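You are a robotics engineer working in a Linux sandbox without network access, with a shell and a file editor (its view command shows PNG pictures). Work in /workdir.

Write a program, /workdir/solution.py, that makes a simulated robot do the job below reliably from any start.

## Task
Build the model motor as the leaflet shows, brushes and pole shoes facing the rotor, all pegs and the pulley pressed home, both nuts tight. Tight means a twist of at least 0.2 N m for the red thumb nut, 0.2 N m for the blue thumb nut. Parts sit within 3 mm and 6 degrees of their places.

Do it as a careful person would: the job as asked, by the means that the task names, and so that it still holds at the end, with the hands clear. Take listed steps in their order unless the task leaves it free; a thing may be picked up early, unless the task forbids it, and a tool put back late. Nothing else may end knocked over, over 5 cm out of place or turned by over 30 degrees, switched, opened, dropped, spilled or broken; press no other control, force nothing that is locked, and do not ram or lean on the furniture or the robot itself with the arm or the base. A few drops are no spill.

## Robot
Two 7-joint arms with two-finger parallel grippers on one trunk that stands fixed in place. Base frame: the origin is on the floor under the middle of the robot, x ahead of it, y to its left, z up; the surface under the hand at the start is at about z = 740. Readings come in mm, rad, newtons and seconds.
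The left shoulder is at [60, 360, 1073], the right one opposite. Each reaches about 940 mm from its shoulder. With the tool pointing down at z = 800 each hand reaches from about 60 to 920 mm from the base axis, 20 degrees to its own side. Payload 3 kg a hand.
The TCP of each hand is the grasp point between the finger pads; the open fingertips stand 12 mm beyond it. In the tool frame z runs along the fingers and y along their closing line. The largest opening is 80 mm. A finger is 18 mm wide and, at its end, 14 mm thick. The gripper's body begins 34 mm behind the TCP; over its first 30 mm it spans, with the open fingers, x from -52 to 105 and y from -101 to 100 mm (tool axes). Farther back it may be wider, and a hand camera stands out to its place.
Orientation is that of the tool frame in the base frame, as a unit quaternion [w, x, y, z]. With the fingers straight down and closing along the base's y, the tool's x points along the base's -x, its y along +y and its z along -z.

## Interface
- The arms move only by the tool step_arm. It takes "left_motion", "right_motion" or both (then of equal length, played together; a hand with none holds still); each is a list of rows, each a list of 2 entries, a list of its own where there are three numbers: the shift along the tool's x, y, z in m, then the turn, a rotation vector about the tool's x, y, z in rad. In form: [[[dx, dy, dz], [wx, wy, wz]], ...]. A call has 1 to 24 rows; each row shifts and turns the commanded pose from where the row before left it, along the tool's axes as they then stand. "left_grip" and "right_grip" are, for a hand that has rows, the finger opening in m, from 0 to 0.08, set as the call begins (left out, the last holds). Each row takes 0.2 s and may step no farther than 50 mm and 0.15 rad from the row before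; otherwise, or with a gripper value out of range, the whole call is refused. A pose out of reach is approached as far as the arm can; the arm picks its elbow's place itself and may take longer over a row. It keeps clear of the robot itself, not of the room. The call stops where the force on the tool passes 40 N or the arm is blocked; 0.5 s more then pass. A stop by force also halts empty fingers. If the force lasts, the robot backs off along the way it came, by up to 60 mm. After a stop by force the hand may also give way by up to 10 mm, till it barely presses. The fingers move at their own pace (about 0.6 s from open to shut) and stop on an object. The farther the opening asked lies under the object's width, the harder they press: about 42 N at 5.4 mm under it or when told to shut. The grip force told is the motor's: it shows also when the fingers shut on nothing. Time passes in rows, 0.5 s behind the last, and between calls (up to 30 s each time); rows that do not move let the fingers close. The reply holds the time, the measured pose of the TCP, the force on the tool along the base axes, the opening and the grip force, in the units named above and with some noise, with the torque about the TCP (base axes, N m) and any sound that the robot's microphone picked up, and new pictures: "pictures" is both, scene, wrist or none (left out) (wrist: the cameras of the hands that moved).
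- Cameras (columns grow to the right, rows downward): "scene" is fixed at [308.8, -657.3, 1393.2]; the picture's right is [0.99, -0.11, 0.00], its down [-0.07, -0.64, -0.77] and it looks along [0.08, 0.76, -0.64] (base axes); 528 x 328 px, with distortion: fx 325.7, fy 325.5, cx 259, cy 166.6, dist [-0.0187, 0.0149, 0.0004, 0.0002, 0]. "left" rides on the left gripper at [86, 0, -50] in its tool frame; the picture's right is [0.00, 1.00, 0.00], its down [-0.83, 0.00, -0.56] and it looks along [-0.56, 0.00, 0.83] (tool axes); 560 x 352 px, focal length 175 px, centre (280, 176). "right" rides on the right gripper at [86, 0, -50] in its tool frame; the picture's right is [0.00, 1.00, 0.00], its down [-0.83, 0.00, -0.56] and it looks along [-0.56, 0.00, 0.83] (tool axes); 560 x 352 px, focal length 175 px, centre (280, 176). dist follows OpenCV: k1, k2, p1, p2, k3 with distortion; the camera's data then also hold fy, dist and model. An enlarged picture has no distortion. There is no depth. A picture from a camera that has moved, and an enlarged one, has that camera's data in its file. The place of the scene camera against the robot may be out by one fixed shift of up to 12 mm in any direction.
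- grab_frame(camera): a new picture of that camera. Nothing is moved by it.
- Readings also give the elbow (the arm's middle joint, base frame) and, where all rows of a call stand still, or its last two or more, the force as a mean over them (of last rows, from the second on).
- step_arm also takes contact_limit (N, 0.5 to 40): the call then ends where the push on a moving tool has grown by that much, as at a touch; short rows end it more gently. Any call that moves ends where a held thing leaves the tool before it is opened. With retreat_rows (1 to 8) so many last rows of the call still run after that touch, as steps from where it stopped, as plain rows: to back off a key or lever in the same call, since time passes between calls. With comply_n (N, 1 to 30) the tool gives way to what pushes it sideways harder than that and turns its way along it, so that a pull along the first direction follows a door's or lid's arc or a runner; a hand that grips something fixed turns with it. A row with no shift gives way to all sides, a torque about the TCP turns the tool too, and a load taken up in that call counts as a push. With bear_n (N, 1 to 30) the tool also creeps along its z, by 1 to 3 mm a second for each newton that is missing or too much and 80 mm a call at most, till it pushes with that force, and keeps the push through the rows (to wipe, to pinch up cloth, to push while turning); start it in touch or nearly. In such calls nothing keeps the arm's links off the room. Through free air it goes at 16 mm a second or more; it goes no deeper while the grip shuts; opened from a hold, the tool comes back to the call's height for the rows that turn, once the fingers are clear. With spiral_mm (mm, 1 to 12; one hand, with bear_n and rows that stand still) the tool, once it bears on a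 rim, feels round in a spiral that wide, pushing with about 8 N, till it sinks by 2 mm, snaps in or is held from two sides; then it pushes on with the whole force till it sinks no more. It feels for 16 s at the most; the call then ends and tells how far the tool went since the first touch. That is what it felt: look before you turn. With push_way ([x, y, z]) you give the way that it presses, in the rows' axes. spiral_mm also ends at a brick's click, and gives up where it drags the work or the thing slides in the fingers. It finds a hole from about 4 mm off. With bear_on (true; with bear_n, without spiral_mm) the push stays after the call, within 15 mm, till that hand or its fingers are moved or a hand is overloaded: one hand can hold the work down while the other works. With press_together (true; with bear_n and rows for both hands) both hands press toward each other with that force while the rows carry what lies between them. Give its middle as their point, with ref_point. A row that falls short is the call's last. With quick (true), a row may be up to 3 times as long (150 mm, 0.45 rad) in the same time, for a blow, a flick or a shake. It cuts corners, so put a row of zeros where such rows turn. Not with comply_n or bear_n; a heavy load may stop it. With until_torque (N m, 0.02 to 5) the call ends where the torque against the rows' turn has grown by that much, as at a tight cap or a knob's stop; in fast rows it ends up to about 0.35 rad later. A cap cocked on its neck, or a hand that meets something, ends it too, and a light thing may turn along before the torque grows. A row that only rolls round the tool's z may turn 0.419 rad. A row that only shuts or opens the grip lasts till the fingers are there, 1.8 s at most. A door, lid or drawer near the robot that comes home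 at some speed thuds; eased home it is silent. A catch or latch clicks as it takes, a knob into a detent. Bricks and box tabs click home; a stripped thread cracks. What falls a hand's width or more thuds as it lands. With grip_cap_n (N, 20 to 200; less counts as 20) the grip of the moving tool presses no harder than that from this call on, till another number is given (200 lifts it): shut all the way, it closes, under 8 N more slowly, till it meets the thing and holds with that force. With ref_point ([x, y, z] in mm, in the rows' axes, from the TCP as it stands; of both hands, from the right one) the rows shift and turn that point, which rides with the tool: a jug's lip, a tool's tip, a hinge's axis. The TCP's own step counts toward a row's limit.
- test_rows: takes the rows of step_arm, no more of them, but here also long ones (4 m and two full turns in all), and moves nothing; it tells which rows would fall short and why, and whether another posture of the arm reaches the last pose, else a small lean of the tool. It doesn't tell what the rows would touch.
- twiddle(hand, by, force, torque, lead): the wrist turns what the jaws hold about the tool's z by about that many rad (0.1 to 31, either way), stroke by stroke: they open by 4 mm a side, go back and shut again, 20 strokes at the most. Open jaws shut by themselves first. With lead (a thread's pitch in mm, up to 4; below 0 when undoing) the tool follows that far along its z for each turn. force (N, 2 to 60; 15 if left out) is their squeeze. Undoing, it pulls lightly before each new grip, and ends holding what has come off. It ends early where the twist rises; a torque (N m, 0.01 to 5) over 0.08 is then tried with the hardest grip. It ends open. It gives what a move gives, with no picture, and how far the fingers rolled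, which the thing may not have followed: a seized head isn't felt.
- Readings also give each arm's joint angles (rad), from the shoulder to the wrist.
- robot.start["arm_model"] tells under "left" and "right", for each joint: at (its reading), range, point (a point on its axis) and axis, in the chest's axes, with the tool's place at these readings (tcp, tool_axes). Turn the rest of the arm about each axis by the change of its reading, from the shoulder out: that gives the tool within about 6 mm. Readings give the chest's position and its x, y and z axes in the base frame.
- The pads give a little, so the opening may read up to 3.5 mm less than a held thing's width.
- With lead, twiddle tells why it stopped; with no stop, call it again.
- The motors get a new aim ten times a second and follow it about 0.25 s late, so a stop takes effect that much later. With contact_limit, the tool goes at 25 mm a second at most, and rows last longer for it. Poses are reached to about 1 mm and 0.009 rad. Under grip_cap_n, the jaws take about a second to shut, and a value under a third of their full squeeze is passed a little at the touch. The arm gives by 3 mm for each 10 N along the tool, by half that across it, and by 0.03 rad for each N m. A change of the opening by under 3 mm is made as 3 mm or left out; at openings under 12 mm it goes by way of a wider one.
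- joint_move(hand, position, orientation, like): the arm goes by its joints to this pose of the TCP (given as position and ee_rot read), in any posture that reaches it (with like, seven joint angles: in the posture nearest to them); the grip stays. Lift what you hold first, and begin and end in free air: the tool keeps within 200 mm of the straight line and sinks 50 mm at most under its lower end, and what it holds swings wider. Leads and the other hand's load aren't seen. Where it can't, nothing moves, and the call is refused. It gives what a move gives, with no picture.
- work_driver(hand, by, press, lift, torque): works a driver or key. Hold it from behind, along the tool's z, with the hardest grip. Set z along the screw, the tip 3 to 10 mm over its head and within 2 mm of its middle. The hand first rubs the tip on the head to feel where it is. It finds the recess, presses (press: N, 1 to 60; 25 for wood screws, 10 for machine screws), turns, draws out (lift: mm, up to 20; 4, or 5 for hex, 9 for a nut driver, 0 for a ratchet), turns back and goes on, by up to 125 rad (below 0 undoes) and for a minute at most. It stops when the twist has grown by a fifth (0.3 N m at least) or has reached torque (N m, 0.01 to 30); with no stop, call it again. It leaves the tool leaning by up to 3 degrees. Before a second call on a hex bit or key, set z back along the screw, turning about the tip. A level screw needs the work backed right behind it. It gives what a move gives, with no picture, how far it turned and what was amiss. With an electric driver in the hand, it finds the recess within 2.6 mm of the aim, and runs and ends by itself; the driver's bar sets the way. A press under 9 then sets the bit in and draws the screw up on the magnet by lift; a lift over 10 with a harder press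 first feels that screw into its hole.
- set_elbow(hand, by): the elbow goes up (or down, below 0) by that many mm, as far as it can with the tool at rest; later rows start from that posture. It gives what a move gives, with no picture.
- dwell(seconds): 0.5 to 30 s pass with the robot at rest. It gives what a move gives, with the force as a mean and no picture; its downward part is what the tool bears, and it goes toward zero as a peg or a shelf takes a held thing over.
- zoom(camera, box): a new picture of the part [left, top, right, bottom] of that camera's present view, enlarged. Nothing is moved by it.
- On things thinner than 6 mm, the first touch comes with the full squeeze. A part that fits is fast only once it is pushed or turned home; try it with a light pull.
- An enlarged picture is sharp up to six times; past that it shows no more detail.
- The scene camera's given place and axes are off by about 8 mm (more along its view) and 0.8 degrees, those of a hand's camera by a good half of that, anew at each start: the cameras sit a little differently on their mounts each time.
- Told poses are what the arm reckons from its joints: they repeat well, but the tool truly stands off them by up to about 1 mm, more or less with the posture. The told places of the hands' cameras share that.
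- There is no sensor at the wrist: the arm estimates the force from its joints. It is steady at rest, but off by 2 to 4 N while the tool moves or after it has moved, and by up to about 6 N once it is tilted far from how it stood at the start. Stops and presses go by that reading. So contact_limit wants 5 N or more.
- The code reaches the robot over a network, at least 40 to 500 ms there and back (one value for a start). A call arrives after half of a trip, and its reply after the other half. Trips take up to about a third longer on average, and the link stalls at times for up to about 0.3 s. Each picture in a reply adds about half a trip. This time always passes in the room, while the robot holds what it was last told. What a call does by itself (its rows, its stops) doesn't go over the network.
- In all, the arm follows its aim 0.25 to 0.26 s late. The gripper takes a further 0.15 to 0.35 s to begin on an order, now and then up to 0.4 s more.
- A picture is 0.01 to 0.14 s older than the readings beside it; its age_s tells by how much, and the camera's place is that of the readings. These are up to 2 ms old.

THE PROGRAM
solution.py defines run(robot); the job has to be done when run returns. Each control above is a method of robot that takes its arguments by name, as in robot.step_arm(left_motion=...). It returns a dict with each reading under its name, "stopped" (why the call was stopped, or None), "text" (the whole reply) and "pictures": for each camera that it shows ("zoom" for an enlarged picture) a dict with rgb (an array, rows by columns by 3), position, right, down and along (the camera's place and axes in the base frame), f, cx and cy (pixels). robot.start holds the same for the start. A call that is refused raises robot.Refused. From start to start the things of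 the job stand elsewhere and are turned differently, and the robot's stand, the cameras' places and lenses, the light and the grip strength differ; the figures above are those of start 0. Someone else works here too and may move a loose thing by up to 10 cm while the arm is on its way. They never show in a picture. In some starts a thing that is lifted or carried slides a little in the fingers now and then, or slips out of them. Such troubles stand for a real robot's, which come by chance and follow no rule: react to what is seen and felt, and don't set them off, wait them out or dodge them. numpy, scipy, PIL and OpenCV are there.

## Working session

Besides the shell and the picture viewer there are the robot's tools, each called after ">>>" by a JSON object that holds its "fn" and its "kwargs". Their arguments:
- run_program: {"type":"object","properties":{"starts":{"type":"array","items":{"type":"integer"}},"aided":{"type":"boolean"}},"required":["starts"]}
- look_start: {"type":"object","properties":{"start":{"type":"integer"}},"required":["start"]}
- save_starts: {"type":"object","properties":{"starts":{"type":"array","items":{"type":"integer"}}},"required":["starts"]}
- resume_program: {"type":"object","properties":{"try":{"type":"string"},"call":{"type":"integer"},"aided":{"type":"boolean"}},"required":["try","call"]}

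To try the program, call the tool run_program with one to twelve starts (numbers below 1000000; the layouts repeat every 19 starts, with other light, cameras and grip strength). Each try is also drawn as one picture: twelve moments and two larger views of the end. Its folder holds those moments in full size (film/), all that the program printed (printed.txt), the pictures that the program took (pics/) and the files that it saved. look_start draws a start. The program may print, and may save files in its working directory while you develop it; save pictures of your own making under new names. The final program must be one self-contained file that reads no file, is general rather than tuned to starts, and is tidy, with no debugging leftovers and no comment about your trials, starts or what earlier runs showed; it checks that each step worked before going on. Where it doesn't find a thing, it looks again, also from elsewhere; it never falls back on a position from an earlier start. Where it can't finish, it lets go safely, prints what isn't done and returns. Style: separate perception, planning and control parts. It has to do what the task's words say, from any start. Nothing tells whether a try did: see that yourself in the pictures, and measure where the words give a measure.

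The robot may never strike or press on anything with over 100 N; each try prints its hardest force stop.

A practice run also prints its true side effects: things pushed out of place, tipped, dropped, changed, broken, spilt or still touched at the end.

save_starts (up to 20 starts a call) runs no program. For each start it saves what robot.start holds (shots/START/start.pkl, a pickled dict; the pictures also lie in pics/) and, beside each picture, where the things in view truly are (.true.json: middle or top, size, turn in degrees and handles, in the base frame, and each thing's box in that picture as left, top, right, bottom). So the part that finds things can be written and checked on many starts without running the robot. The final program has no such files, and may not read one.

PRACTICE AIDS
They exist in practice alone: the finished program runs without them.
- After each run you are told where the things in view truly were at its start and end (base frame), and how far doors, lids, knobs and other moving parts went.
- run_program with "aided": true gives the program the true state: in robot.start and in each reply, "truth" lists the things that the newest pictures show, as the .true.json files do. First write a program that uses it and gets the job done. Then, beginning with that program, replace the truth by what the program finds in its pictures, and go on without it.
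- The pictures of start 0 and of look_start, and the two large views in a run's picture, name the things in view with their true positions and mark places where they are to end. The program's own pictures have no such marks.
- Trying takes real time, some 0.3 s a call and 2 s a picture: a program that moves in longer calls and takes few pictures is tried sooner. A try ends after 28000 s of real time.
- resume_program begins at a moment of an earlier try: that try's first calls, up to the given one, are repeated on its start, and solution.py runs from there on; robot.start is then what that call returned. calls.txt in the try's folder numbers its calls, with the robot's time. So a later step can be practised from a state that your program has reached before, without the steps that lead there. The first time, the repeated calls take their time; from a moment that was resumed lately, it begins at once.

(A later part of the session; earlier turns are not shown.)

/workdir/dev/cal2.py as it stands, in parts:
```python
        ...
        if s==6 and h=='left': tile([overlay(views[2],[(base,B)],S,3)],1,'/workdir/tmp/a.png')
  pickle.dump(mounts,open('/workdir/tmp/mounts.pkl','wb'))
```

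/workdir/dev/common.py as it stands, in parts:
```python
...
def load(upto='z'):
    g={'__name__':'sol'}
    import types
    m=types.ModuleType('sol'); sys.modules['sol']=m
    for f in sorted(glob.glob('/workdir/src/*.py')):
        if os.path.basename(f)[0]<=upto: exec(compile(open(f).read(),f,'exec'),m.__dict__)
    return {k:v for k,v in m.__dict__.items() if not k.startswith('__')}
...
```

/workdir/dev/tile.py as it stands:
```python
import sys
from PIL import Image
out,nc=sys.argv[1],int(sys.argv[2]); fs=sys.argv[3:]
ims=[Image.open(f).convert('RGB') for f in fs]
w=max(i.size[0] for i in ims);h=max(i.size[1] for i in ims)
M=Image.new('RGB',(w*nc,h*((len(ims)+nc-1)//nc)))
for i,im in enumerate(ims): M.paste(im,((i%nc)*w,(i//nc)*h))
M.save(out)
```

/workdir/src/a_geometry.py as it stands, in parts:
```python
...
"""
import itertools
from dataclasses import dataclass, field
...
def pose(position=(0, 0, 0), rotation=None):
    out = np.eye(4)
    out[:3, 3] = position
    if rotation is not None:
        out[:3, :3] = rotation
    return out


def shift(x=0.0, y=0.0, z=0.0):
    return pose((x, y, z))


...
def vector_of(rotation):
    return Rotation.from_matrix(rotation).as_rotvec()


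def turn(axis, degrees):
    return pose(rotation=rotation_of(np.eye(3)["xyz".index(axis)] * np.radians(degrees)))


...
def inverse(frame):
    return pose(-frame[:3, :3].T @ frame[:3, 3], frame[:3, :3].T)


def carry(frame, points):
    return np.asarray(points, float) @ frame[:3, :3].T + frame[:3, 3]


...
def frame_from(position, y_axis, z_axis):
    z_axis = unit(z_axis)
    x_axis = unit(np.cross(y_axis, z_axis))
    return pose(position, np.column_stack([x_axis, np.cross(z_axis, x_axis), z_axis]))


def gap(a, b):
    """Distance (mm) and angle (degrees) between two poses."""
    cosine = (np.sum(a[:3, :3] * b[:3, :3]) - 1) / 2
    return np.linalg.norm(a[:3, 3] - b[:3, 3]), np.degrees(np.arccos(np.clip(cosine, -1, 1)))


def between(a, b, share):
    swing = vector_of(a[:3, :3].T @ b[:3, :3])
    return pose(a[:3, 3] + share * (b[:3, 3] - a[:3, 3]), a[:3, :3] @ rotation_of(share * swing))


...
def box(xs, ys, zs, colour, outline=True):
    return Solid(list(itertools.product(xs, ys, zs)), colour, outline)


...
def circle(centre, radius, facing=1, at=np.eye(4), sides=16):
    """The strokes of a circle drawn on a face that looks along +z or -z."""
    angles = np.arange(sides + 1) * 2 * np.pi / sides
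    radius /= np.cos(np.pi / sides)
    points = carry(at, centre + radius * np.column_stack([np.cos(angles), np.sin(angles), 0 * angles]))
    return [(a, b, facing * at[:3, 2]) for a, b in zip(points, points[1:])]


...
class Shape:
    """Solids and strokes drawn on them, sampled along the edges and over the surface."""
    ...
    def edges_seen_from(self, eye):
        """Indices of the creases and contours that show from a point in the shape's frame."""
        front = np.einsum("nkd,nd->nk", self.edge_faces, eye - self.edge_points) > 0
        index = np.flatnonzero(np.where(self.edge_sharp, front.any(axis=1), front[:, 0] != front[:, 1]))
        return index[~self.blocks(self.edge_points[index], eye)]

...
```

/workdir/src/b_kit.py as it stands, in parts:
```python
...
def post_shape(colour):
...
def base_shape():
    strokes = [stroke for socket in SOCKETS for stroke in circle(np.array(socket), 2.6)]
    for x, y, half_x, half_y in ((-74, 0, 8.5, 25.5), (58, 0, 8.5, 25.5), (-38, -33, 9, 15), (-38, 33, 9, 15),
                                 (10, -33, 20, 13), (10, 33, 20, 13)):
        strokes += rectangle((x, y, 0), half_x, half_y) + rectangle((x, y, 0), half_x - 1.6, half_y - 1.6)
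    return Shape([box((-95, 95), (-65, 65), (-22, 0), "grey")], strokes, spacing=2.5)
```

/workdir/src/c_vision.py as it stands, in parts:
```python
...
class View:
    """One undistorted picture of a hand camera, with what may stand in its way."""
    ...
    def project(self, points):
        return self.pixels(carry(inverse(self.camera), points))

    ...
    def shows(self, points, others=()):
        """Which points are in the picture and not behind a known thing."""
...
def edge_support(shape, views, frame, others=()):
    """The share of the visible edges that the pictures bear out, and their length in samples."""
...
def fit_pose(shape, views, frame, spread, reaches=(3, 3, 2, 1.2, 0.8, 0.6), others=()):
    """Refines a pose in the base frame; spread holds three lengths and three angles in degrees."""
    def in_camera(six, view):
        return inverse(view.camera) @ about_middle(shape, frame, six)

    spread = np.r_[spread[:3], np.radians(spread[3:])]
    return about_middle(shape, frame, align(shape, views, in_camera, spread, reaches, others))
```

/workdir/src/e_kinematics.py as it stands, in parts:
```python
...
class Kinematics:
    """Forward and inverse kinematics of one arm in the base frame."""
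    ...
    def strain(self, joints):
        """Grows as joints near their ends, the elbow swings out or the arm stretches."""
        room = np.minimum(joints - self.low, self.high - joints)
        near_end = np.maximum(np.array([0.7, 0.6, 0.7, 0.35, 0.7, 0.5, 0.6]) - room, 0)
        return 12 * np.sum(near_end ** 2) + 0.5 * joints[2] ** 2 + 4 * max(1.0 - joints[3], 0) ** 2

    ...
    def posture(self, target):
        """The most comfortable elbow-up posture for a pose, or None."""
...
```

```bash
cd /workdir/src; cat >> b_kit.py <<'E'


# The hand as boxes (x, y and z ranges) in the tool frame: body, rear block, camera, its rod, wrist.
HAND_BODY = [(-20, 20, -101, 101, -48, -34), (-26, 26, -102, 102, -70, -48), (-32, 32, -102, 102, -150, -70),
             (-52, -20, -17, 17, -82, -45), (70, 108, -17, 17, -84, -46), (25, 75, -8, 8, -104, -66),
             (-46, 46, -46, 46, -215, -105)]
FINGER = [(-9, 9, 0, 15, -7, 12), (-10, 10, 9, 21, -16, -7), (-11, 11, 12, 27.5, -34, -16)]


def finger_boxes(opening):
    half = opening / 2
    return [(x0, x1, *sorted((side * (half + y0), side * (half + y1))), z0, z1)
            for side in (-1, 1) for x0, x1, y0, y1, z0, z1 in FINGER]


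@functools.lru_cache(maxsize=None)
def hand_shape(opening, with_camera=True):
    """The hand at a whole-numbered opening; without the camera it is what that camera sees of it."""
    boxes = np.array(finger_boxes(opening) + (HAND_BODY if with_camera else HAND_BODY[:3]), float)
    if not with_camera:
        boxes += (-1, 1) * 3
    return Shape([box(*b.reshape(3, 2), "hand") for b in boxes], spacing=4)
E
sed -i 's/^import itertools/import functools\nimport itertools/' a_geometry.py
cat > g_arm.py <<'E'


# ======================================================================================
# Control: one arm, its gripper and its camera
# ======================================================================================

STILL = [[0.0, 0.0, 0.0], [0.0, 0.0, 0.0]]


class Trouble(Exception):
    """Something did not go as planned; the step in hand is to be tried afresh."""


class Arm:
    """Moves one arm and keeps its latest readings."""

    def __init__(self, robot, side):
        self.robot, self.side = robot, side
        chest = pose(robot.start["chest position"], np.array(robot.start["chest axes"]).T)
        self.kinematics = Kinematics(robot.start["arm_model"][side], chest)
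        self.picture_size = np.array(robot.start["pictures"][side]["rgb"].shape[1::-1], float)
        self.focal = robot.start["pictures"][side]["f"]
        self.mount = NOMINAL_MOUNT
        self.other = None
        self.settled = False
        self.read(robot.start)
        self.aim = self.tool

    def read(self, reply):
        w, x, y, z = reply[f"{self.side}_ee_rot"]
        self.tool = pose(reply[f"{self.side}_position"], Rotation.from_quat([x, y, z, w]).as_matrix())
        self.joints = np.array(reply[f"{self.side}_joint angles"])
        self.force = np.array(reply[f"{self.side}_contact_force"])
        self.moment = np.array(reply[f"{self.side}_moment"])
        self.width = reply[f"{self.side}_gripper_width"]

    def call(self, control, **arguments):
        reply = getattr(self.robot, control)(**arguments)
        for arm in (self, self.other):
            arm.read(reply)
        self.settled = control == "dwell"
        return reply

    def rest(self, seconds=0.5):
        return self.call("dwell", seconds=seconds)

    def play(self, rows, opening=None, **options):
        """Plays rows in as many calls as they need, up to the first stop."""
        if opening is not None:
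            options[f"{self.side}_grip"] = float(np.clip(opening, 0, 80)) / 1000
        for first in range(0, len(rows), 24):
            reply = self.call("step_arm", **{f"{self.side}_motion": rows[first:first + 24]}, **options)
            if reply["stopped"]:
                break
        return reply

    def glide(self, *targets, stride=40.0, opening=None, **options):
        """Straight moves through the targets, stride mm a row. Returns the reply."""
        rows, here = [], self.aim
        for target in targets:
            distance, angle = gap(here, target)
            count = int(max(distance / stride, np.radians(angle) / 0.13)) + 1
            path = [between(here, target, k / count) for k in range(count + 1)]
            for a, b in zip(path, path[1:]):
                step = inverse(a) @ b
                rows.append([(step[:3, 3] / 1000).tolist(), vector_of(step[:3, :3]).tolist()])
            here = target
        reply = self.play(rows, opening, **options)
        self.aim = self.tool if reply["stopped"] or gap(self.tool, here)[0] > 6 else here
        return reply

    def swing(self, target, joints):
        """A move by the joints, through free air."""
        x, y, z, w = Rotation.from_matrix(target[:3, :3]).as_quat()
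        reply = self.call("joint_move", hand=self.side, position=target[:3, 3].tolist(),
                          orientation=[w, x, y, z], like=[float(q) for q in joints])
        self.aim = self.tool if reply["stopped"] else target
        return reply

    def set_opening(self, opening, **options):
        return self.play([STILL], opening, **options)

    def picture(self, box_):
        """An enlarged picture of a part of the camera's view, as a View."""
        if not self.settled:
            self.rest()
        picture = self.robot.zoom(camera=self.side, box=[float(v) for v in box_])["pictures"]["zoom"]
        axes = Rotation.from_matrix(np.column_stack([picture["right"], picture["down"], picture["along"]]))
        tool = pose(self.tool[:3, 3], axes.as_matrix() @ NOMINAL_MOUNT[:3, :3].T)
        hiders = [(hand_shape(round(self.width), False), tool), (hand_shape(round(self.other.width)), self.other.tool)]
        return View(picture, tool, self.mount, hiders)

    def picture_of(self, points, margin=6.0):
        """The closest picture that takes in the points with margin mm around them."""
        seen = carry(inverse(self.tool @ self.mount), points)
        depth = np.maximum(seen[:, 2:], 20.0)
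        pixels, slack = seen[:, :2] / depth * self.focal + self.picture_size / 2, margin * self.focal / depth
        low, high = (pixels - slack).min(axis=0), (pixels + slack).max(axis=0)
        size = self.picture_size * np.clip(((high - low) / self.picture_size).max(), 1 / 6, 1)
        corner = np.clip((low + high - size) / 2, 0, self.picture_size - size)
        return self.picture([*corner, *(corner + size)])
E
cd /workdir; cat > dev/build.py <<'E'
import sys,glob,os
"""build.py [upto-letter] [extra files]: concatenates src into solution.py"""
upto=sys.argv[1] if len(sys.argv)>1 else 'z'
s=''.join(open(f).read() for f in sorted(glob.glob('/workdir/src/*.py')) if os.path.basename(f)[0]<=upto)
for f in sys.argv[2:]: s+='\n\n'+open('/workdir/dev/'+f).read()
compile(s,'solution.py','exec')
open('/workdir/solution.py','w').write(s)
print(len(s.splitlines()),'lines')
E
cat > dev/xlib.py <<'E'
import pickle, os, time
from PIL import Image
np.set_printoptions(precision=2,suppress=True,linewidth=200)
LOG=open('log.txt','w',buffering=1)
def log(*a): print(*a,file=LOG)
DOWN=turn('y',180)
def arms_of(robot):
    L,R=Arm(robot,'left'),Arm(robot,'right'); L.other,R.other=R,L
    s=int(os.getcwd().split('start')[-1].split('_')[0])
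    M=pickle.load(open('/workdir/tmp/mounts.pkl','rb'))
    L.mount,R.mount=M[s,'left'],M[s,'right']
    return L,R
def go(a,T):
    q=a.kinematics.posture(T); t=time.time()
    r=a.swing(T,q); log('go',a.side,r['clock'],r['stopped'],np.array(gap(a.tool,T)),a.joints-q,round(a.kinematics.strain(q),2)); return r
def note(tag,a,r):
    extra=[l for l in r['text'].split('\n') if not l.startswith(('left','right','chest','clock'))]
    log(tag,a.side,r['clock'],r['stopped'],a.tool[:3,3],'F',a.force,'M',a.moment,'w',a.width,r[a.side+'_grip_force'],extra)
CNT=[0]
def show(v,items,tag=''):
    im=cv2.resize(v.rgb,None,fx=1.5,fy=1.5,interpolation=cv2.INTER_CUBIC).copy()
    for shape,frame in items:
        idx=shape.edges_seen_from(carry(inverse(frame),v.camera[:3,3]))
        P=carry(frame,shape.edge_points[idx]); P=P[v.shows(P,[i for i in items if i[0] is not shape])]
        for u,w in (v.project(P)+.5)*1.5-.5: cv2.circle(im,(int(round(u*16)),int(round(w*16))),12,(255,0,255),-1,cv2.LINE_AA,4)
    Image.fromarray(im).save(f'v{CNT[0]:03d}_{tag}.png'); CNT[0]+=1
def tru(r,name):
    return [ (t['centre'],t.get('yaw'),t.get('tilt')) for t in r.get('truth',[]) if t['name']==name]
E
cat > dev/x1.py <<'E'
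def run(robot):
    L,R=arms_of(robot)
    post=post_shape('black'); base=base_shape(); B=shift(500,50,762)@turn('z',-90)
    go(R,shift(450,-300,1000)@DOWN)
    F=shift(372,328,747)@turn('z',195)@turn('y',90)@pose(-post.middle)
    gA=frame_from((-6.5,0,10),(0,1,0),(1,0,0))
    if gA[2,0]>0: gA=gA@turn('z',180)
    T=F@gA
    go(L,T@shift(z=-80))
    v=L.picture_of(carry(F,post.corners)); F=fit_pose(post,[v],F,[3,3,.3,1,1,3]); show(v,[(post,F)],'pre'); log(F,edge_support(post,[v],F))
    T=F@gA
    note('down',L,L.glide(T@shift(z=-15),T,opening=58,stride=25))
    note('shut',L,L.set_opening(0))
    note('up',L,L.glide(T@shift(z=-80)))
    F=L.tool@inverse(gA)
    v=L.picture_of(carry(F,post.corners)); F2=fit_pose(post,[v],F,[2,2,2,3,3,3]); show(v,[(post,F2)],'held'); log(inverse(F)@F2,edge_support(post,[v],F2))
    inh=inverse(L.tool)@F2
    # handover: part z towards right-up
    H=frame_from((450,50,930),(1,0,0),(0,-1,1))
    if (H@gA)[2,2]>0: H=H@turn('z',180)
    go(L,H@inverse(inh))
    gB=frame_from((0,0,37),(0,1,0),(0,0,-1))
    if gB[0,0]<0: gB=gB@turn('z',180)
    F=L.tool@inh
    go(R,F@gB@shift(z=-70))
    v=R.picture_of(carry(F,post.corners)); F2=fit_pose(post,[v],F,[2,2,2,2,2,2]); show(v,[(post,F2)],'hand'); log(inverse(F)@F2,edge_support(post,[v],F2))
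    T=F2@gB
    note('in',R,R.glide(T@shift(z=-15),T,opening=58,stride=20)); log(gap(R.tool,T))
    Image.fromarray(robot.zoom(camera='scene',box=[230,20,400,130])['pictures']['zoom']['rgb']).save('scene1.png')
    r=R.set_opening(0); note('shut',R,r); note('  L',L,r)
    r=L.set_opening(60); note('open',L,r); note('  R',R,r)
    note('back',L,L.glide(L.aim@shift(z=-70)))
    F=R.tool@inverse(gB)
    v=R.picture_of(carry(F,post.corners)); F2=fit_pose(post,[v],F,[2,2,2,3,3,3]); show(v,[(post,F2)],'heldB'); log(inverse(F)@F2,edge_support(post,[v],F2))
    inh=inverse(R.tool)@F2
    go(L,shift(450,400,1000)@DOWN)
    seat=B@shift(-74,0,0)
    c=[(R.kinematics.strain(q),k) for k in (0,180) for q in [R.kinematics.posture(seat@turn('z',k)@inverse(inh))] if q is not None]; log(c)
    seat=seat@turn('z',min(c)[1])
    go(R,shift(z=60)@seat@inverse(inh))
    R.glide(shift(z=22)@seat@inverse(inh))
    F=R.tool@inh
    v=R.picture_of(np.vstack([carry(F,post.corners),carry(seat,post.corners)]),15)
    F2=fit_pose(post,[v],F,[1,1,1,2,2,2]); B2=fit_pose(base,[v],B,[1,1,.5,.1,.1,.5],(1.5,1,.8,.6),[(post,F2)]); show(v,[(post,F2),(base,B2)],'hover'); log(inverse(F)@F2,inverse(B)@B2)
    inh=inverse(v.tool)@F2; seat=B2@inverse(B)@seat
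    for z in (17,15,13,11,9,7,5,3,1,-1,-3,-5,-7):
        r=R.glide(shift(z=z)@seat@inverse(inh)); note(f'z{z}',R,r); log('    part',carry(inverse(seat),(R.tool@inh)[:3,3]))
        if r['stopped']: break
    F=R.tool@inh
    v=R.picture_of(carry(F,post.corners),15); F2=fit_pose(post,[v],F,[1,1,3,2,2,2]); show(v,[(post,F2),(base,B2)],'in'); log(inverse(seat)@F2)
    note('open',R,R.set_opening(60))
    r=R.glide(R.tool@shift(z=-60),pictures='wrist'); note('up',R,r); log(tru(r,'black bearing post'))
    v=R.picture_of(carry(F,post.corners),15); F2=fit_pose(post,[v],F2,[1,1,3,2,2,2]); show(v,[(post,F2),(base,B2)],'done'); log(inverse(seat)@F2)
E
python3 dev/build.py g xlib.py x1.py
```

```text
744 lines
```

>>> {"fn": "run_program", "kwargs": {"starts": [0], "aided": true}}

```text
start 0: the program ran to its end; ended at 62 s after 43 calls; force stops 1, the hardest at 40 N; side effects: none; picture: runs/009_start0/film.png
truly, at the start (base frame, mm): motor rotor middle [383.0, 22.0, 770.0], turned -179.0 degrees; field coil middle [411.0, 184.0, 753.0], turned -107.0 degrees; field coil middle [334.0, -107.0, 753.0], turned 161.0 degrees; steel bridge middle [667.0, 113.0, 745.0], turned -175.0 degrees; black bearing post middle [372.0, 328.0, 747.0], turned 15.0 degrees; white bearing post middle [344.0, -222.0, 747.0], turned 105.0 degrees; black bearing cap middle [308.0, 90.0, 747.0], turned 36.0 degrees; white bearing cap middle [416.0, -135.0, 747.0], turned -151.0 degrees; orange pulley middle [450.0, -249.0, 762.0], turned -173.0 degrees; yellow brush holder middle [475.0, 409.0, 747.0], turned 35.0 degrees; green brush holder middle [302.0, -34.0, 747.0], turned -156.0 degrees; red pole shoe middle [639.0, -42.0, 755.0], turned 118.0 degrees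; blue pole shoe middle [600.0, 28.0, 753.0], turned 161.0 degrees; red thumb nut middle [347.0, 161.0, 747.0], turned -115.0 degrees; blue thumb nut middle [467.0, -314.0, 747.0], turned -96.0 degrees; motor parts holder middle [525.0, -155.0, 750.0], turned -90.0 degrees
truly, at the end (base frame, mm): motor rotor middle [383.0, 22.0, 770.0], turned -179.0 degrees; field coil middle [411.0, 184.0, 753.0], turned -107.0 degrees; field coil middle [334.0, -107.0, 753.0], turned 161.0 degrees; steel bridge middle [667.0, 113.0, 745.0], turned -175.0 degrees; black bearing post middle [500.0, 124.0, 776.0], turned 90.0 degrees; white bearing post middle [344.0, -222.0, 747.0], turned 105.0 degrees; black bearing cap middle [308.0, 90.0, 747.0], turned 36.0 degrees; white bearing cap middle [416.0, -135.0, 747.0], turned -151.0 degrees; orange pulley middle [450.0, -249.0, 762.0], turned -173.0 degrees; yellow brush holder middle [475.0, 409.0, 747.0], turned 35.0 degrees; green brush holder middle [302.0, -34.0, 747.0], turned -156.0 degrees; red pole shoe middle [639.0, -42.0, 755.0], turned 118.0 degrees; blue pole shoe middle [600.0, 28.0, 753.0], turned 161.0 degrees; red thumb nut middle [347.0, 161.0, 747.0], turned -115.0 degrees; blue thumb nut middle [467.0, -314.0, 747.0], turned -96.0 degrees; motor base middle [500.0, 50.0, 751.0], turned -90.0 degrees
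```

```bash
cd /workdir/runs/009_start0; cat log.txt; python3 ../../dev/tile.py ../../tmp/a.png 2 v0*.png scene1.png
```

```text
go right 2.4 None [0.2  0.16] [ 0.02  0.   -0.01 -0.   -0.01  0.    0.01] 0.0
go left 7.3 None [0.5  0.29] [ 0.12 -0.   -0.14  0.   -0.03 -0.    0.01] 1.02
[[  0.     0.25  -0.97 384.71]
 [ -0.    -0.97  -0.25 331.33]
 [ -1.     0.    -0.   746.81]
 [  0.     0.     0.     1.  ]] (np.float64(0.793812280458615), np.float64(320.44440820263065))
down left 11.0 None [375.3 328.6 754. ] F [-1.4 -0.2  0.1] M [-0.05 -0.2   0.15] w 58.1 0.1 []
shut left 12.9 None [374.4 328.6 753.5] F [-0.8 -0.1 -0.3] M [-0.01 -0.1   0.15] w 47.2 42.8 []
up left 14.3 None [374.2 329.6 833.8] F [ 0.1  0.1 -1.5] M [-0.1  -0.09 -0.24] w 47.2 41.7 []
[[ 1.    0.01 -0.01  1.15]
 [-0.01  1.   -0.   -0.11]
 [ 0.01  0.    1.   -0.11]
 [ 0.    0.    0.    1.  ]] (np.float64(0.7134212743651328), np.float64(267.19824105187297))
go left 19.3 None [0.93 0.22] [-0.07 -0.    0.07  0.   -0.    0.    0.  ] 0.0
go right 23.1 None [0.38 0.14] [ 0.02  0.   -0.02 -0.   -0.   -0.    0.  ] 0.0
[[ 1.   -0.    0.01 -1.68]
 [ 0.    1.    0.    0.01]
 [-0.01 -0.    1.   -1.53]
 [ 0.    0.    0.    1.  ]] (np.float64(0.7833152615879468), np.float64(343.6230500068292))
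in right 26.7 None [449.2  24.6 956.5] F [0.2 2.  2.6] M [-0.5  -0.17 -0.21] w 58.1 0.1 []
(np.float64(0.7086479499511931), np.float64(0.2065321172853281))
shut right 29.2 None [449.7  24.7 956.5] F [1.1 2.  2.5] M [-0.82 -0.14 -0.37] w 47.6 42.1 []
  L left 29.2 None [449.8  47.8 942.1] F [-2.5 -2.1 -1.3] M [0.45 0.05 0.19] w 47.2 42.0 []
open left 30.6 None [449.8  47.8 942.1] F [-1.8 -1.3 -1.1] M [0.06 0.04 0.04] w 60.1 0.1 []
  R right 30.6 None [449.5  24.7 956.4] F [0.3 1.1 2.1] M [-0.43 -0.13 -0.2 ] w 47.6 41.5 []
back left 31.7 None [449.   97.3 991.7] F [-0.9 -1.  -1.6] M [-0.03  0.14  0.06] w 60.1 0.1 []
[[ 1.    0.01  0.01 -0.31]
 [-0.01  1.   -0.01 -0.1 ]
 [-0.01  0.01  1.   -0.31]
 [ 0.    0.    0.    1.  ]] (np.float64(0.782804584874992), np.float64(328.8149602831971))
go left 37.4 None [0.63 0.36] [-0.   -0.    0.    0.   -0.   -0.01  0.  ] 0.0
[(np.float64(1.980200510940928e-08), 0), (np.float64(1.1952768025826157), 180)]
go right 40.4 None [0.26 0.31] [ 0.02  0.   -0.02 -0.    0.01  0.   -0.01] 0.0
[[ 1.   -0.01 -0.02  0.98]
 [ 0.01  1.    0.01 -0.12]
 [ 0.02 -0.01  1.   -1.6 ]
 [ 0.    0.    0.    1.  ]] [[ 1.   -0.    0.    0.03]
 [ 0.    1.   -0.    0.26]
 [-0.    0.    1.    0.24]
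 [ 0.    0.    0.    1.  ]]
z17 right 44.6 None [500.2 122.6 816.9] F [-0.9  0.6 -1.4] M [-0.1  -0.2   0.05] w 47.6 41.8 []
    part [ 0.41 -0.25 17.06]
z15 right 45.5 None [500.2 122.6 814.9] F [-0.4 -0.4  0.5] M [-0.02 -0.13  0.05] w 47.6 41.8 []
    part [ 0.41 -0.25 15.06]
z13 right 46.5 None [500.4 122.7 812.8] F [-0.7  0.8 -0.7] M [-0.15 -0.15 -0.01] w 47.6 42.4 []
    part [ 0.31 -0.05 12.96]
z11 right 47.5 None [500.2 123.2 811.6] F [-0.1  3.1  0.2] M [-0.12 -0.09 -0.02] w 47.6 42.0 []
    part [-0.3  -0.25 11.76]
z9 right 48.6 None [500.4 123.4 810.2] F [-1.3  2.7  0.4] M [-0.08 -0.26 -0.02] w 47.6 42.3 []
    part [-0.5  -0.04 10.36]
z7 right 49.6 None [500.3 123.4 809.4] F [-1.4  2.7  3.2] M [-0.03 -0.21 -0.03] w 47.6 42.3 []
    part [-0.66 -0.09  9.57]
z5 right 50.5 None [500.7 123.5 808.5] F [-0.7  1.1  5. ] M [-0.17 -0.01  0.02] w 47.6 42.0 []
    part [-0.6   0.26  8.66]
z3 right 51.5 None [500.6 123.3 805.8] F [-2.3  1.1  5.9] M [-0.08 -0.08 -0.03] w 47.6 42.1 []
    part [-0.4   0.16  5.96]
z1 right 52.5 None [500.6 123.2 805.3] F [-2.6  1.4 10. ] M [-0.1   0.   -0.04] w 47.6 41.5 []
    part [-0.4   0.26  5.46]
z-1 right 53.5 None [500.6 123.8 804.7] F [-2.3 -0.6 13.2] M [-0.28  0.22 -0.02] w 47.6 41.7 []
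    part [-0.9   0.16  4.86]
z-3 right 54.5 None [500.5 123.7 804.2] F [-3.5 -0.5 16.6] M [-0.19  0.16 -0.04] w 47.6 42.2 []
    part [-0.8   0.06  4.36]
z-5 right 55.7 stopped in row 1 (right hand): the force on the tool passed its limit at 40 N (the readings are from after the stop); the commanded pose is now the measured one [500.4 124.2 798.9] F [0.3 2.3 0.8] M [-0.15  0.1   0.04] w 47.6 42.1 ['heard: snap', 'stops so far: 1, the hardest at 40 N', 'stopped in row 1 (right hand): the force on the tool passed its limit at 40 N (the readings are from after the stop); the commanded pose is now the measured one']
    part [-1.24  0.22 -0.94]
[[ 1.    0.02 -0.05 -0.08]
 [-0.02  1.    0.    0.08]
 [ 0.05  0.    1.   -1.16]
 [ 0.    0.    0.    1.  ]]
open right 59.1 None [500.4 124.2 798.8] F [ 0.1  1.7 -0.8] M [-0.17  0.07  0.07] w 60.5 0.1 ['stops so far: 1, the hardest at 40 N']
up right 60.3 None [500.2 122.9 858.1] F [ 1.   1.7 -2.1] M [-0.19  0.06  0.06] w 60.5 0.1 ['stops so far: 1, the hardest at 40 N']
[([500.0, 124.0, 776.0], 90.0, 0)]
[[ 1.    0.   -0.04  0.93]
 [-0.    1.   -0.    0.02]
 [ 0.04  0.    1.   -0.97]
 [ 0.    0.    0.    1.  ]]
```

```bash
cd /workdir && ls -la . src dev tmp runs && cat src/a_geometry.py
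```

```text
.:
total 72
drwxr-xr-x  9 agent agent  4096 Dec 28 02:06 .
drwxr-xr-x 22 root  root   4096 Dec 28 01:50 ..
drwxr-xr-x  2 agent agent  4096 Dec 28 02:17 dev
drwxr-xr-x  2 agent agent  4096 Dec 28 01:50 pics
drwxr-xr-x 12 agent agent  4096 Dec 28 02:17 runs
drwxr-xr-x 21 agent agent  4096 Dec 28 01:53 shots
-rw-r--r--  1 agent agent 35614 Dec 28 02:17 solution.py
drwxr-xr-x  2 agent agent  4096 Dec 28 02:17 src
drwxr-xr-x  3 agent agent  4096 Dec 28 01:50 start0
drwxr-xr-x  2 agent agent  4096 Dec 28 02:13 tmp

dev:
total 48
drwxr-xr-x 2 agent agent 4096 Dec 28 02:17 .
drwxr-xr-x 9 agent agent 4096 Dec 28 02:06 ..
-rw-r--r-- 1 agent agent  421 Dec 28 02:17 build.py
-rw-r--r-- 1 agent agent 3398 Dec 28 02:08 cal1.py
-rw-r--r-- 1 agent agent 1303 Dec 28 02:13 cal2.py
-rw-r--r-- 1 agent agent 1276 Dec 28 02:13 common.py
-rw-r--r-- 1 agent agent 2331 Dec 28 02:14 dims.py
-rw-r--r-- 1 agent agent 1851 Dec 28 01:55 explore.py
-rw-r--r-- 1 agent agent  760 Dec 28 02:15 kin.py
-rw-r--r-- 1 agent agent  316 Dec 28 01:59 tile.py
-rw-r--r-- 1 agent agent 3174 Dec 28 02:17 x1.py
-rw-r--r-- 1 agent agent 1524 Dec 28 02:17 xlib.py

runs:
total 48
drwxr-xr-x 12 agent agent 4096 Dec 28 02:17 .
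drwxr-xr-x  9 agent agent 4096 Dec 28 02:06 ..
drwxr-xr-x  3 agent agent 4096 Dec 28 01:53 002_start1
drwxr-xr-x  4 agent agent 4096 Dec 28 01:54 003_start0
drwxr-xr-x  4 agent agent 4096 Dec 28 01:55 004_start0
drwxr-xr-x  4 agent agent 4096 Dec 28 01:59 005_start0
drwxr-xr-x  4 agent agent 4096 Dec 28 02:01 006_start0
drwxr-xr-x  4 agent agent 4096 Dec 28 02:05 007_start0
drwxr-xr-x  4 agent agent 4096 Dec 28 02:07 008_start0
drwxr-xr-x  4 agent agent 4096 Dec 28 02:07 008_start14
drwxr-xr-x  4 agent agent 4096 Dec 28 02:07 008_start6
drwxr-xr-x  4 agent agent 4096 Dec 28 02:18 009_start0

src:
total 48
drwxr-xr-x 2 agent agent 4096 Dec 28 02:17 .
drwxr-xr-x 9 agent agent 4096 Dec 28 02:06 ..
-rw-r--r-- 1 agent agent 8489 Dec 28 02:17 a_geometry.py
-rw-r--r-- 1 agent agent 5509 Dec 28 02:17 b_kit.py
-rw-r--r-- 1 agent agent 8063 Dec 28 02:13 c_vision.py
-rw-r--r-- 1 agent agent 4032 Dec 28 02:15 e_kinematics.py
-rw-r--r-- 1 agent agent 4819 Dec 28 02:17 g_arm.py

tmp:
total 17112
drwxr-xr-x 2 agent agent    4096 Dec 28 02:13 .
drwxr-xr-x 9 agent agent    4096 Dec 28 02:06 ..
-rw-r--r-- 1 agent agent 3131079 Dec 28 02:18 a.png
-rw-r--r-- 1 agent agent 3414449 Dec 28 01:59 b.png
-rw-r--r-- 1 agent agent 3627461 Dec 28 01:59 c.png
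-rw-r--r-- 1 agent agent     457 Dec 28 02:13 m0.pkl
-rw-r--r-- 1 agent agent 2593720 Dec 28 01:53 m_left.png
-rw-r--r-- 1 agent agent 2575014 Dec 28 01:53 m_right.png
-rw-r--r-- 1 agent agent 2151252 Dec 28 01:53 m_scene.png
-rw-r--r-- 1 agent agent    1129 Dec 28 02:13 mounts.pkl
"""Builds the model motor of the leaflet with two arms.

The file has five parts: geometry, the kit's shapes, perception, planning and control;
the job's steps follow at the end. Lengths are in mm, angles in rad unless named degrees.
Poses are 4 x 4 matrices; a_b or a "in" b means the pose of a in the frame of b.
"""
import functools
import itertools
from dataclasses import dataclass, field

import cv2
import numpy as np
from scipy.optimize import least_squares
from scipy.spatial import ConvexHull
from scipy.spatial.transform import Rotation

# ======================================================================================
# Geometry
# ======================================================================================

UP = np.array([0.0, 0.0, 1.0])


def pose(position=(0, 0, 0), rotation=None):
    out = np.eye(4)
    out[:3, 3] = position
    if rotation is not None:
        out[:3, :3] = rotation
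    return out


def shift(x=0.0, y=0.0, z=0.0):
    return pose((x, y, z))


def rotation_of(vector):
    return cv2.Rodrigues(np.asarray(vector, float))[0]


def vector_of(rotation):
    return Rotation.from_matrix(rotation).as_rotvec()


def turn(axis, degrees):
    return pose(rotation=rotation_of(np.eye(3)["xyz".index(axis)] * np.radians(degrees)))


def twist(six):
    """The pose made of a shift (first three) and a rotation vector (last three)."""
    return pose(six[:3], rotation_of(six[3:]))


def inverse(frame):
    return pose(-frame[:3, :3].T @ frame[:3, 3], frame[:3, :3].T)


def carry(frame, points):
    return np.asarray(points, float) @ frame[:3, :3].T + frame[:3, 3]


def unit(vectors):
    vectors = np.asarray(vectors, float)
    return vectors / np.maximum(np.linalg.norm(vectors, axis=-1, keepdims=True), 1e-12)


def frame_from(position, y_axis, z_axis):
    z_axis = unit(z_axis)
    x_axis = unit(np.cross(y_axis, z_axis))
    return pose(position, np.column_stack([x_axis, np.cross(z_axis, x_axis), z_axis]))


def gap(a, b):
    """Distance (mm) and angle (degrees) between two poses."""
    cosine = (np.sum(a[:3, :3] * b[:3, :3]) - 1) / 2
    return np.linalg.norm(a[:3, 3] - b[:3, 3]), np.degrees(np.arccos(np.clip(cosine, -1, 1)))


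def between(a, b, share):
    swing = vector_of(a[:3, :3].T @ b[:3, :3])
    return pose(a[:3, 3] + share * (b[:3, 3] - a[:3, 3]), a[:3, :3] @ rotation_of(share * swing))


def heading(vector):
    return np.degrees(np.arctan2(vector[1], vector[0]))


def wrap(degrees):
    return (degrees + 180.0) % 360.0 - 180.0


class Solid:
    """A convex body of one colour, kept as corners, planes and edges."""

    def __init__(self, corners, colour, outline=True):
        self.corners = np.asarray(corners, float)
        self.colour = colour
        self.outline = outline
        hull = ConvexHull(self.corners)
        self.planes, face = np.unique(np.round(hull.equations, 5) + 0.0, axis=0, return_inverse=True)
        self.triangles = self.corners[hull.simplices]
        self.triangle_normals = hull.equations[:, :3]
        self.edges = []
        for i, k in itertools.product(range(len(face)), range(3)):
            j = hull.neighbors[i, k]
            if i < j and face[i] != face[j]:
                ends = self.corners[np.delete(hull.simplices[i], k)]
                self.edges.append((*ends, hull.equations[i, :3], hull.equations[j, :3]))

    def depth(self, points):
        """How far the points lie outside (negative: inside)."""
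        return (points @ self.planes[:, :3].T + self.planes[:, 3]).max(axis=-1)

    def blocks(self, points, eye):
        """Whether the solid lies between each point and the eye."""
        start = points @ self.planes[:, :3].T + self.planes[:, 3] + 0.15
        slope = (eye - points) @ self.planes[:, :3].T
        cross = -start / np.where(np.abs(slope) < 1e-9, 1e-9, slope)
        enter = np.where(slope < 0, cross, 0.0).max(axis=1)
        leave = np.where(slope >= 0, cross, 1.0).min(axis=1)
        return np.maximum(enter, 0.0) < np.minimum(leave, 1.0)


def box(xs, ys, zs, colour, outline=True):
    return Solid(list(itertools.product(xs, ys, zs)), colour, outline)


def lathe(profile, colour, at=np.eye(4), sides=24):
    """A convex body turned about z from (radius, z) pairs."""
    angles = np.arange(sides) * 2 * np.pi / sides
    corners = [(r * np.cos(a), r * np.sin(a), z) for r, z in profile for a in angles]
    return Solid(carry(at, corners), colour)


def circle(centre, radius, facing=1, at=np.eye(4), sides=16):
    """The strokes of a circle drawn on a face that looks along +z or -z."""
    angles = np.arange(sides + 1) * 2 * np.pi / sides
    radius /= np.cos(np.pi / sides)
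    points = carry(at, centre + radius * np.column_stack([np.cos(angles), np.sin(angles), 0 * angles]))
    return [(a, b, facing * at[:3, 2]) for a, b in zip(points, points[1:])]


def rectangle(centre, half_x, half_y):
    points = [np.add(centre, (i * half_x, j * half_y, 0)) for i, j in ((1, 1), (-1, 1), (-1, -1), (1, -1), (1, 1))]
    return [(a, b, UP) for a, b in zip(points, points[1:])]


class Shape:
    """Solids and strokes drawn on them, sampled along the edges and over the surface."""

    CREASE = np.cos(np.radians(40))

    def __init__(self, solids, strokes=(), spacing=1.5):
        self.solids = solids
        self.corners = np.vstack([solid.corners for solid in solids])
        self.middle = (self.corners.min(axis=0) + self.corners.max(axis=0)) / 2
        self.radius = np.linalg.norm(self.corners - self.middle, axis=1).max()
        self._sample_edges(strokes, spacing)
        self._sample_surface(2 * spacing)

    def _sample_edges(self, strokes, spacing):
        edges = [(*edge, edge[2] @ edge[3] < self.CREASE) for s in self.solids if s.outline for edge in s.edges]
        edges += [(a, b, normal, normal, True) for a, b, normal in strokes]
        rows = []
        for a, b, one, other, sharp in edges:
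            length = np.linalg.norm(b - a)
            count = max(1, round(length / spacing))
            for k in range(count):
                rows.append([*(a + (k + 0.5) / count * (b - a)), *unit(b - a), *one, *other, sharp,
                             min(length / count / spacing, 1.0)])
        rows = np.array(rows).reshape(-1, 14)
        bare = [self.depth(rows[:, :3] + 0.3 * unit(rows[:, k:k + 3] + 0.3 * rows[:, j:j + 3])) > 0.02
                for k, j in ((6, 9), (9, 6))]
        rows = rows[bare[0] & bare[1]]
        self.edge_points, self.edge_tangents = rows[:, 0:3], rows[:, 3:6]
        self.edge_faces = rows[:, 6:12].reshape(-1, 2, 3)
        self.edge_sharp, self.edge_weights = rows[:, 12] > 0, rows[:, 13]

    def _sample_surface(self, spacing):
        random = np.random.default_rng(0)
        points, normals, colours = [], [], []
        for solid in self.solids:
            a, b, c = solid.triangles.transpose(1, 0, 2)
            areas = np.linalg.norm(np.cross(b - a, c - a), axis=1) / 2
            count = int(areas.sum() / spacing ** 2) + 1
            picks = np.searchsorted(np.cumsum(areas), (np.arange(count) + 0.5) * areas.sum() / count)
            points.append(np.einsum("nk,nkd->nd", random.dirichlet((1, 1, 1), count), solid.triangles[picks]))
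            normals.append(solid.triangle_normals[picks])
            colours += [solid.colour] * count
        points, normals = np.vstack(points), np.vstack(normals)
        outside = self.depth(points + 0.3 * normals) > 0.05
        self.skin_points, self.skin_normals = points[outside], normals[outside]
        self.skin_colours = np.array(colours)[outside]
        self.cloud = np.vstack([self.skin_points, self.edge_points[self.edge_sharp][::2]])

    def depth(self, points):
        return np.min([solid.depth(points) for solid in self.solids], axis=0)

    def blocks(self, points, eye):
        return np.any([solid.blocks(points, eye) for solid in self.solids], axis=0)

    def edges_seen_from(self, eye):
        """Indices of the creases and contours that show from a point in the shape's frame."""
        front = np.einsum("nkd,nd->nk", self.edge_faces, eye - self.edge_points) > 0
        index = np.flatnonzero(np.where(self.edge_sharp, front.any(axis=1), front[:, 0] != front[:, 1]))
        return index[~self.blocks(self.edge_points[index], eye)]

    def skin_seen_from(self, eye):
        facing = np.sum(self.skin_normals * unit(eye - self.skin_points), axis=1)
        index = np.flatnonzero(facing > 0.25)
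        return index[~self.blocks(self.skin_points[index], eye)]
```

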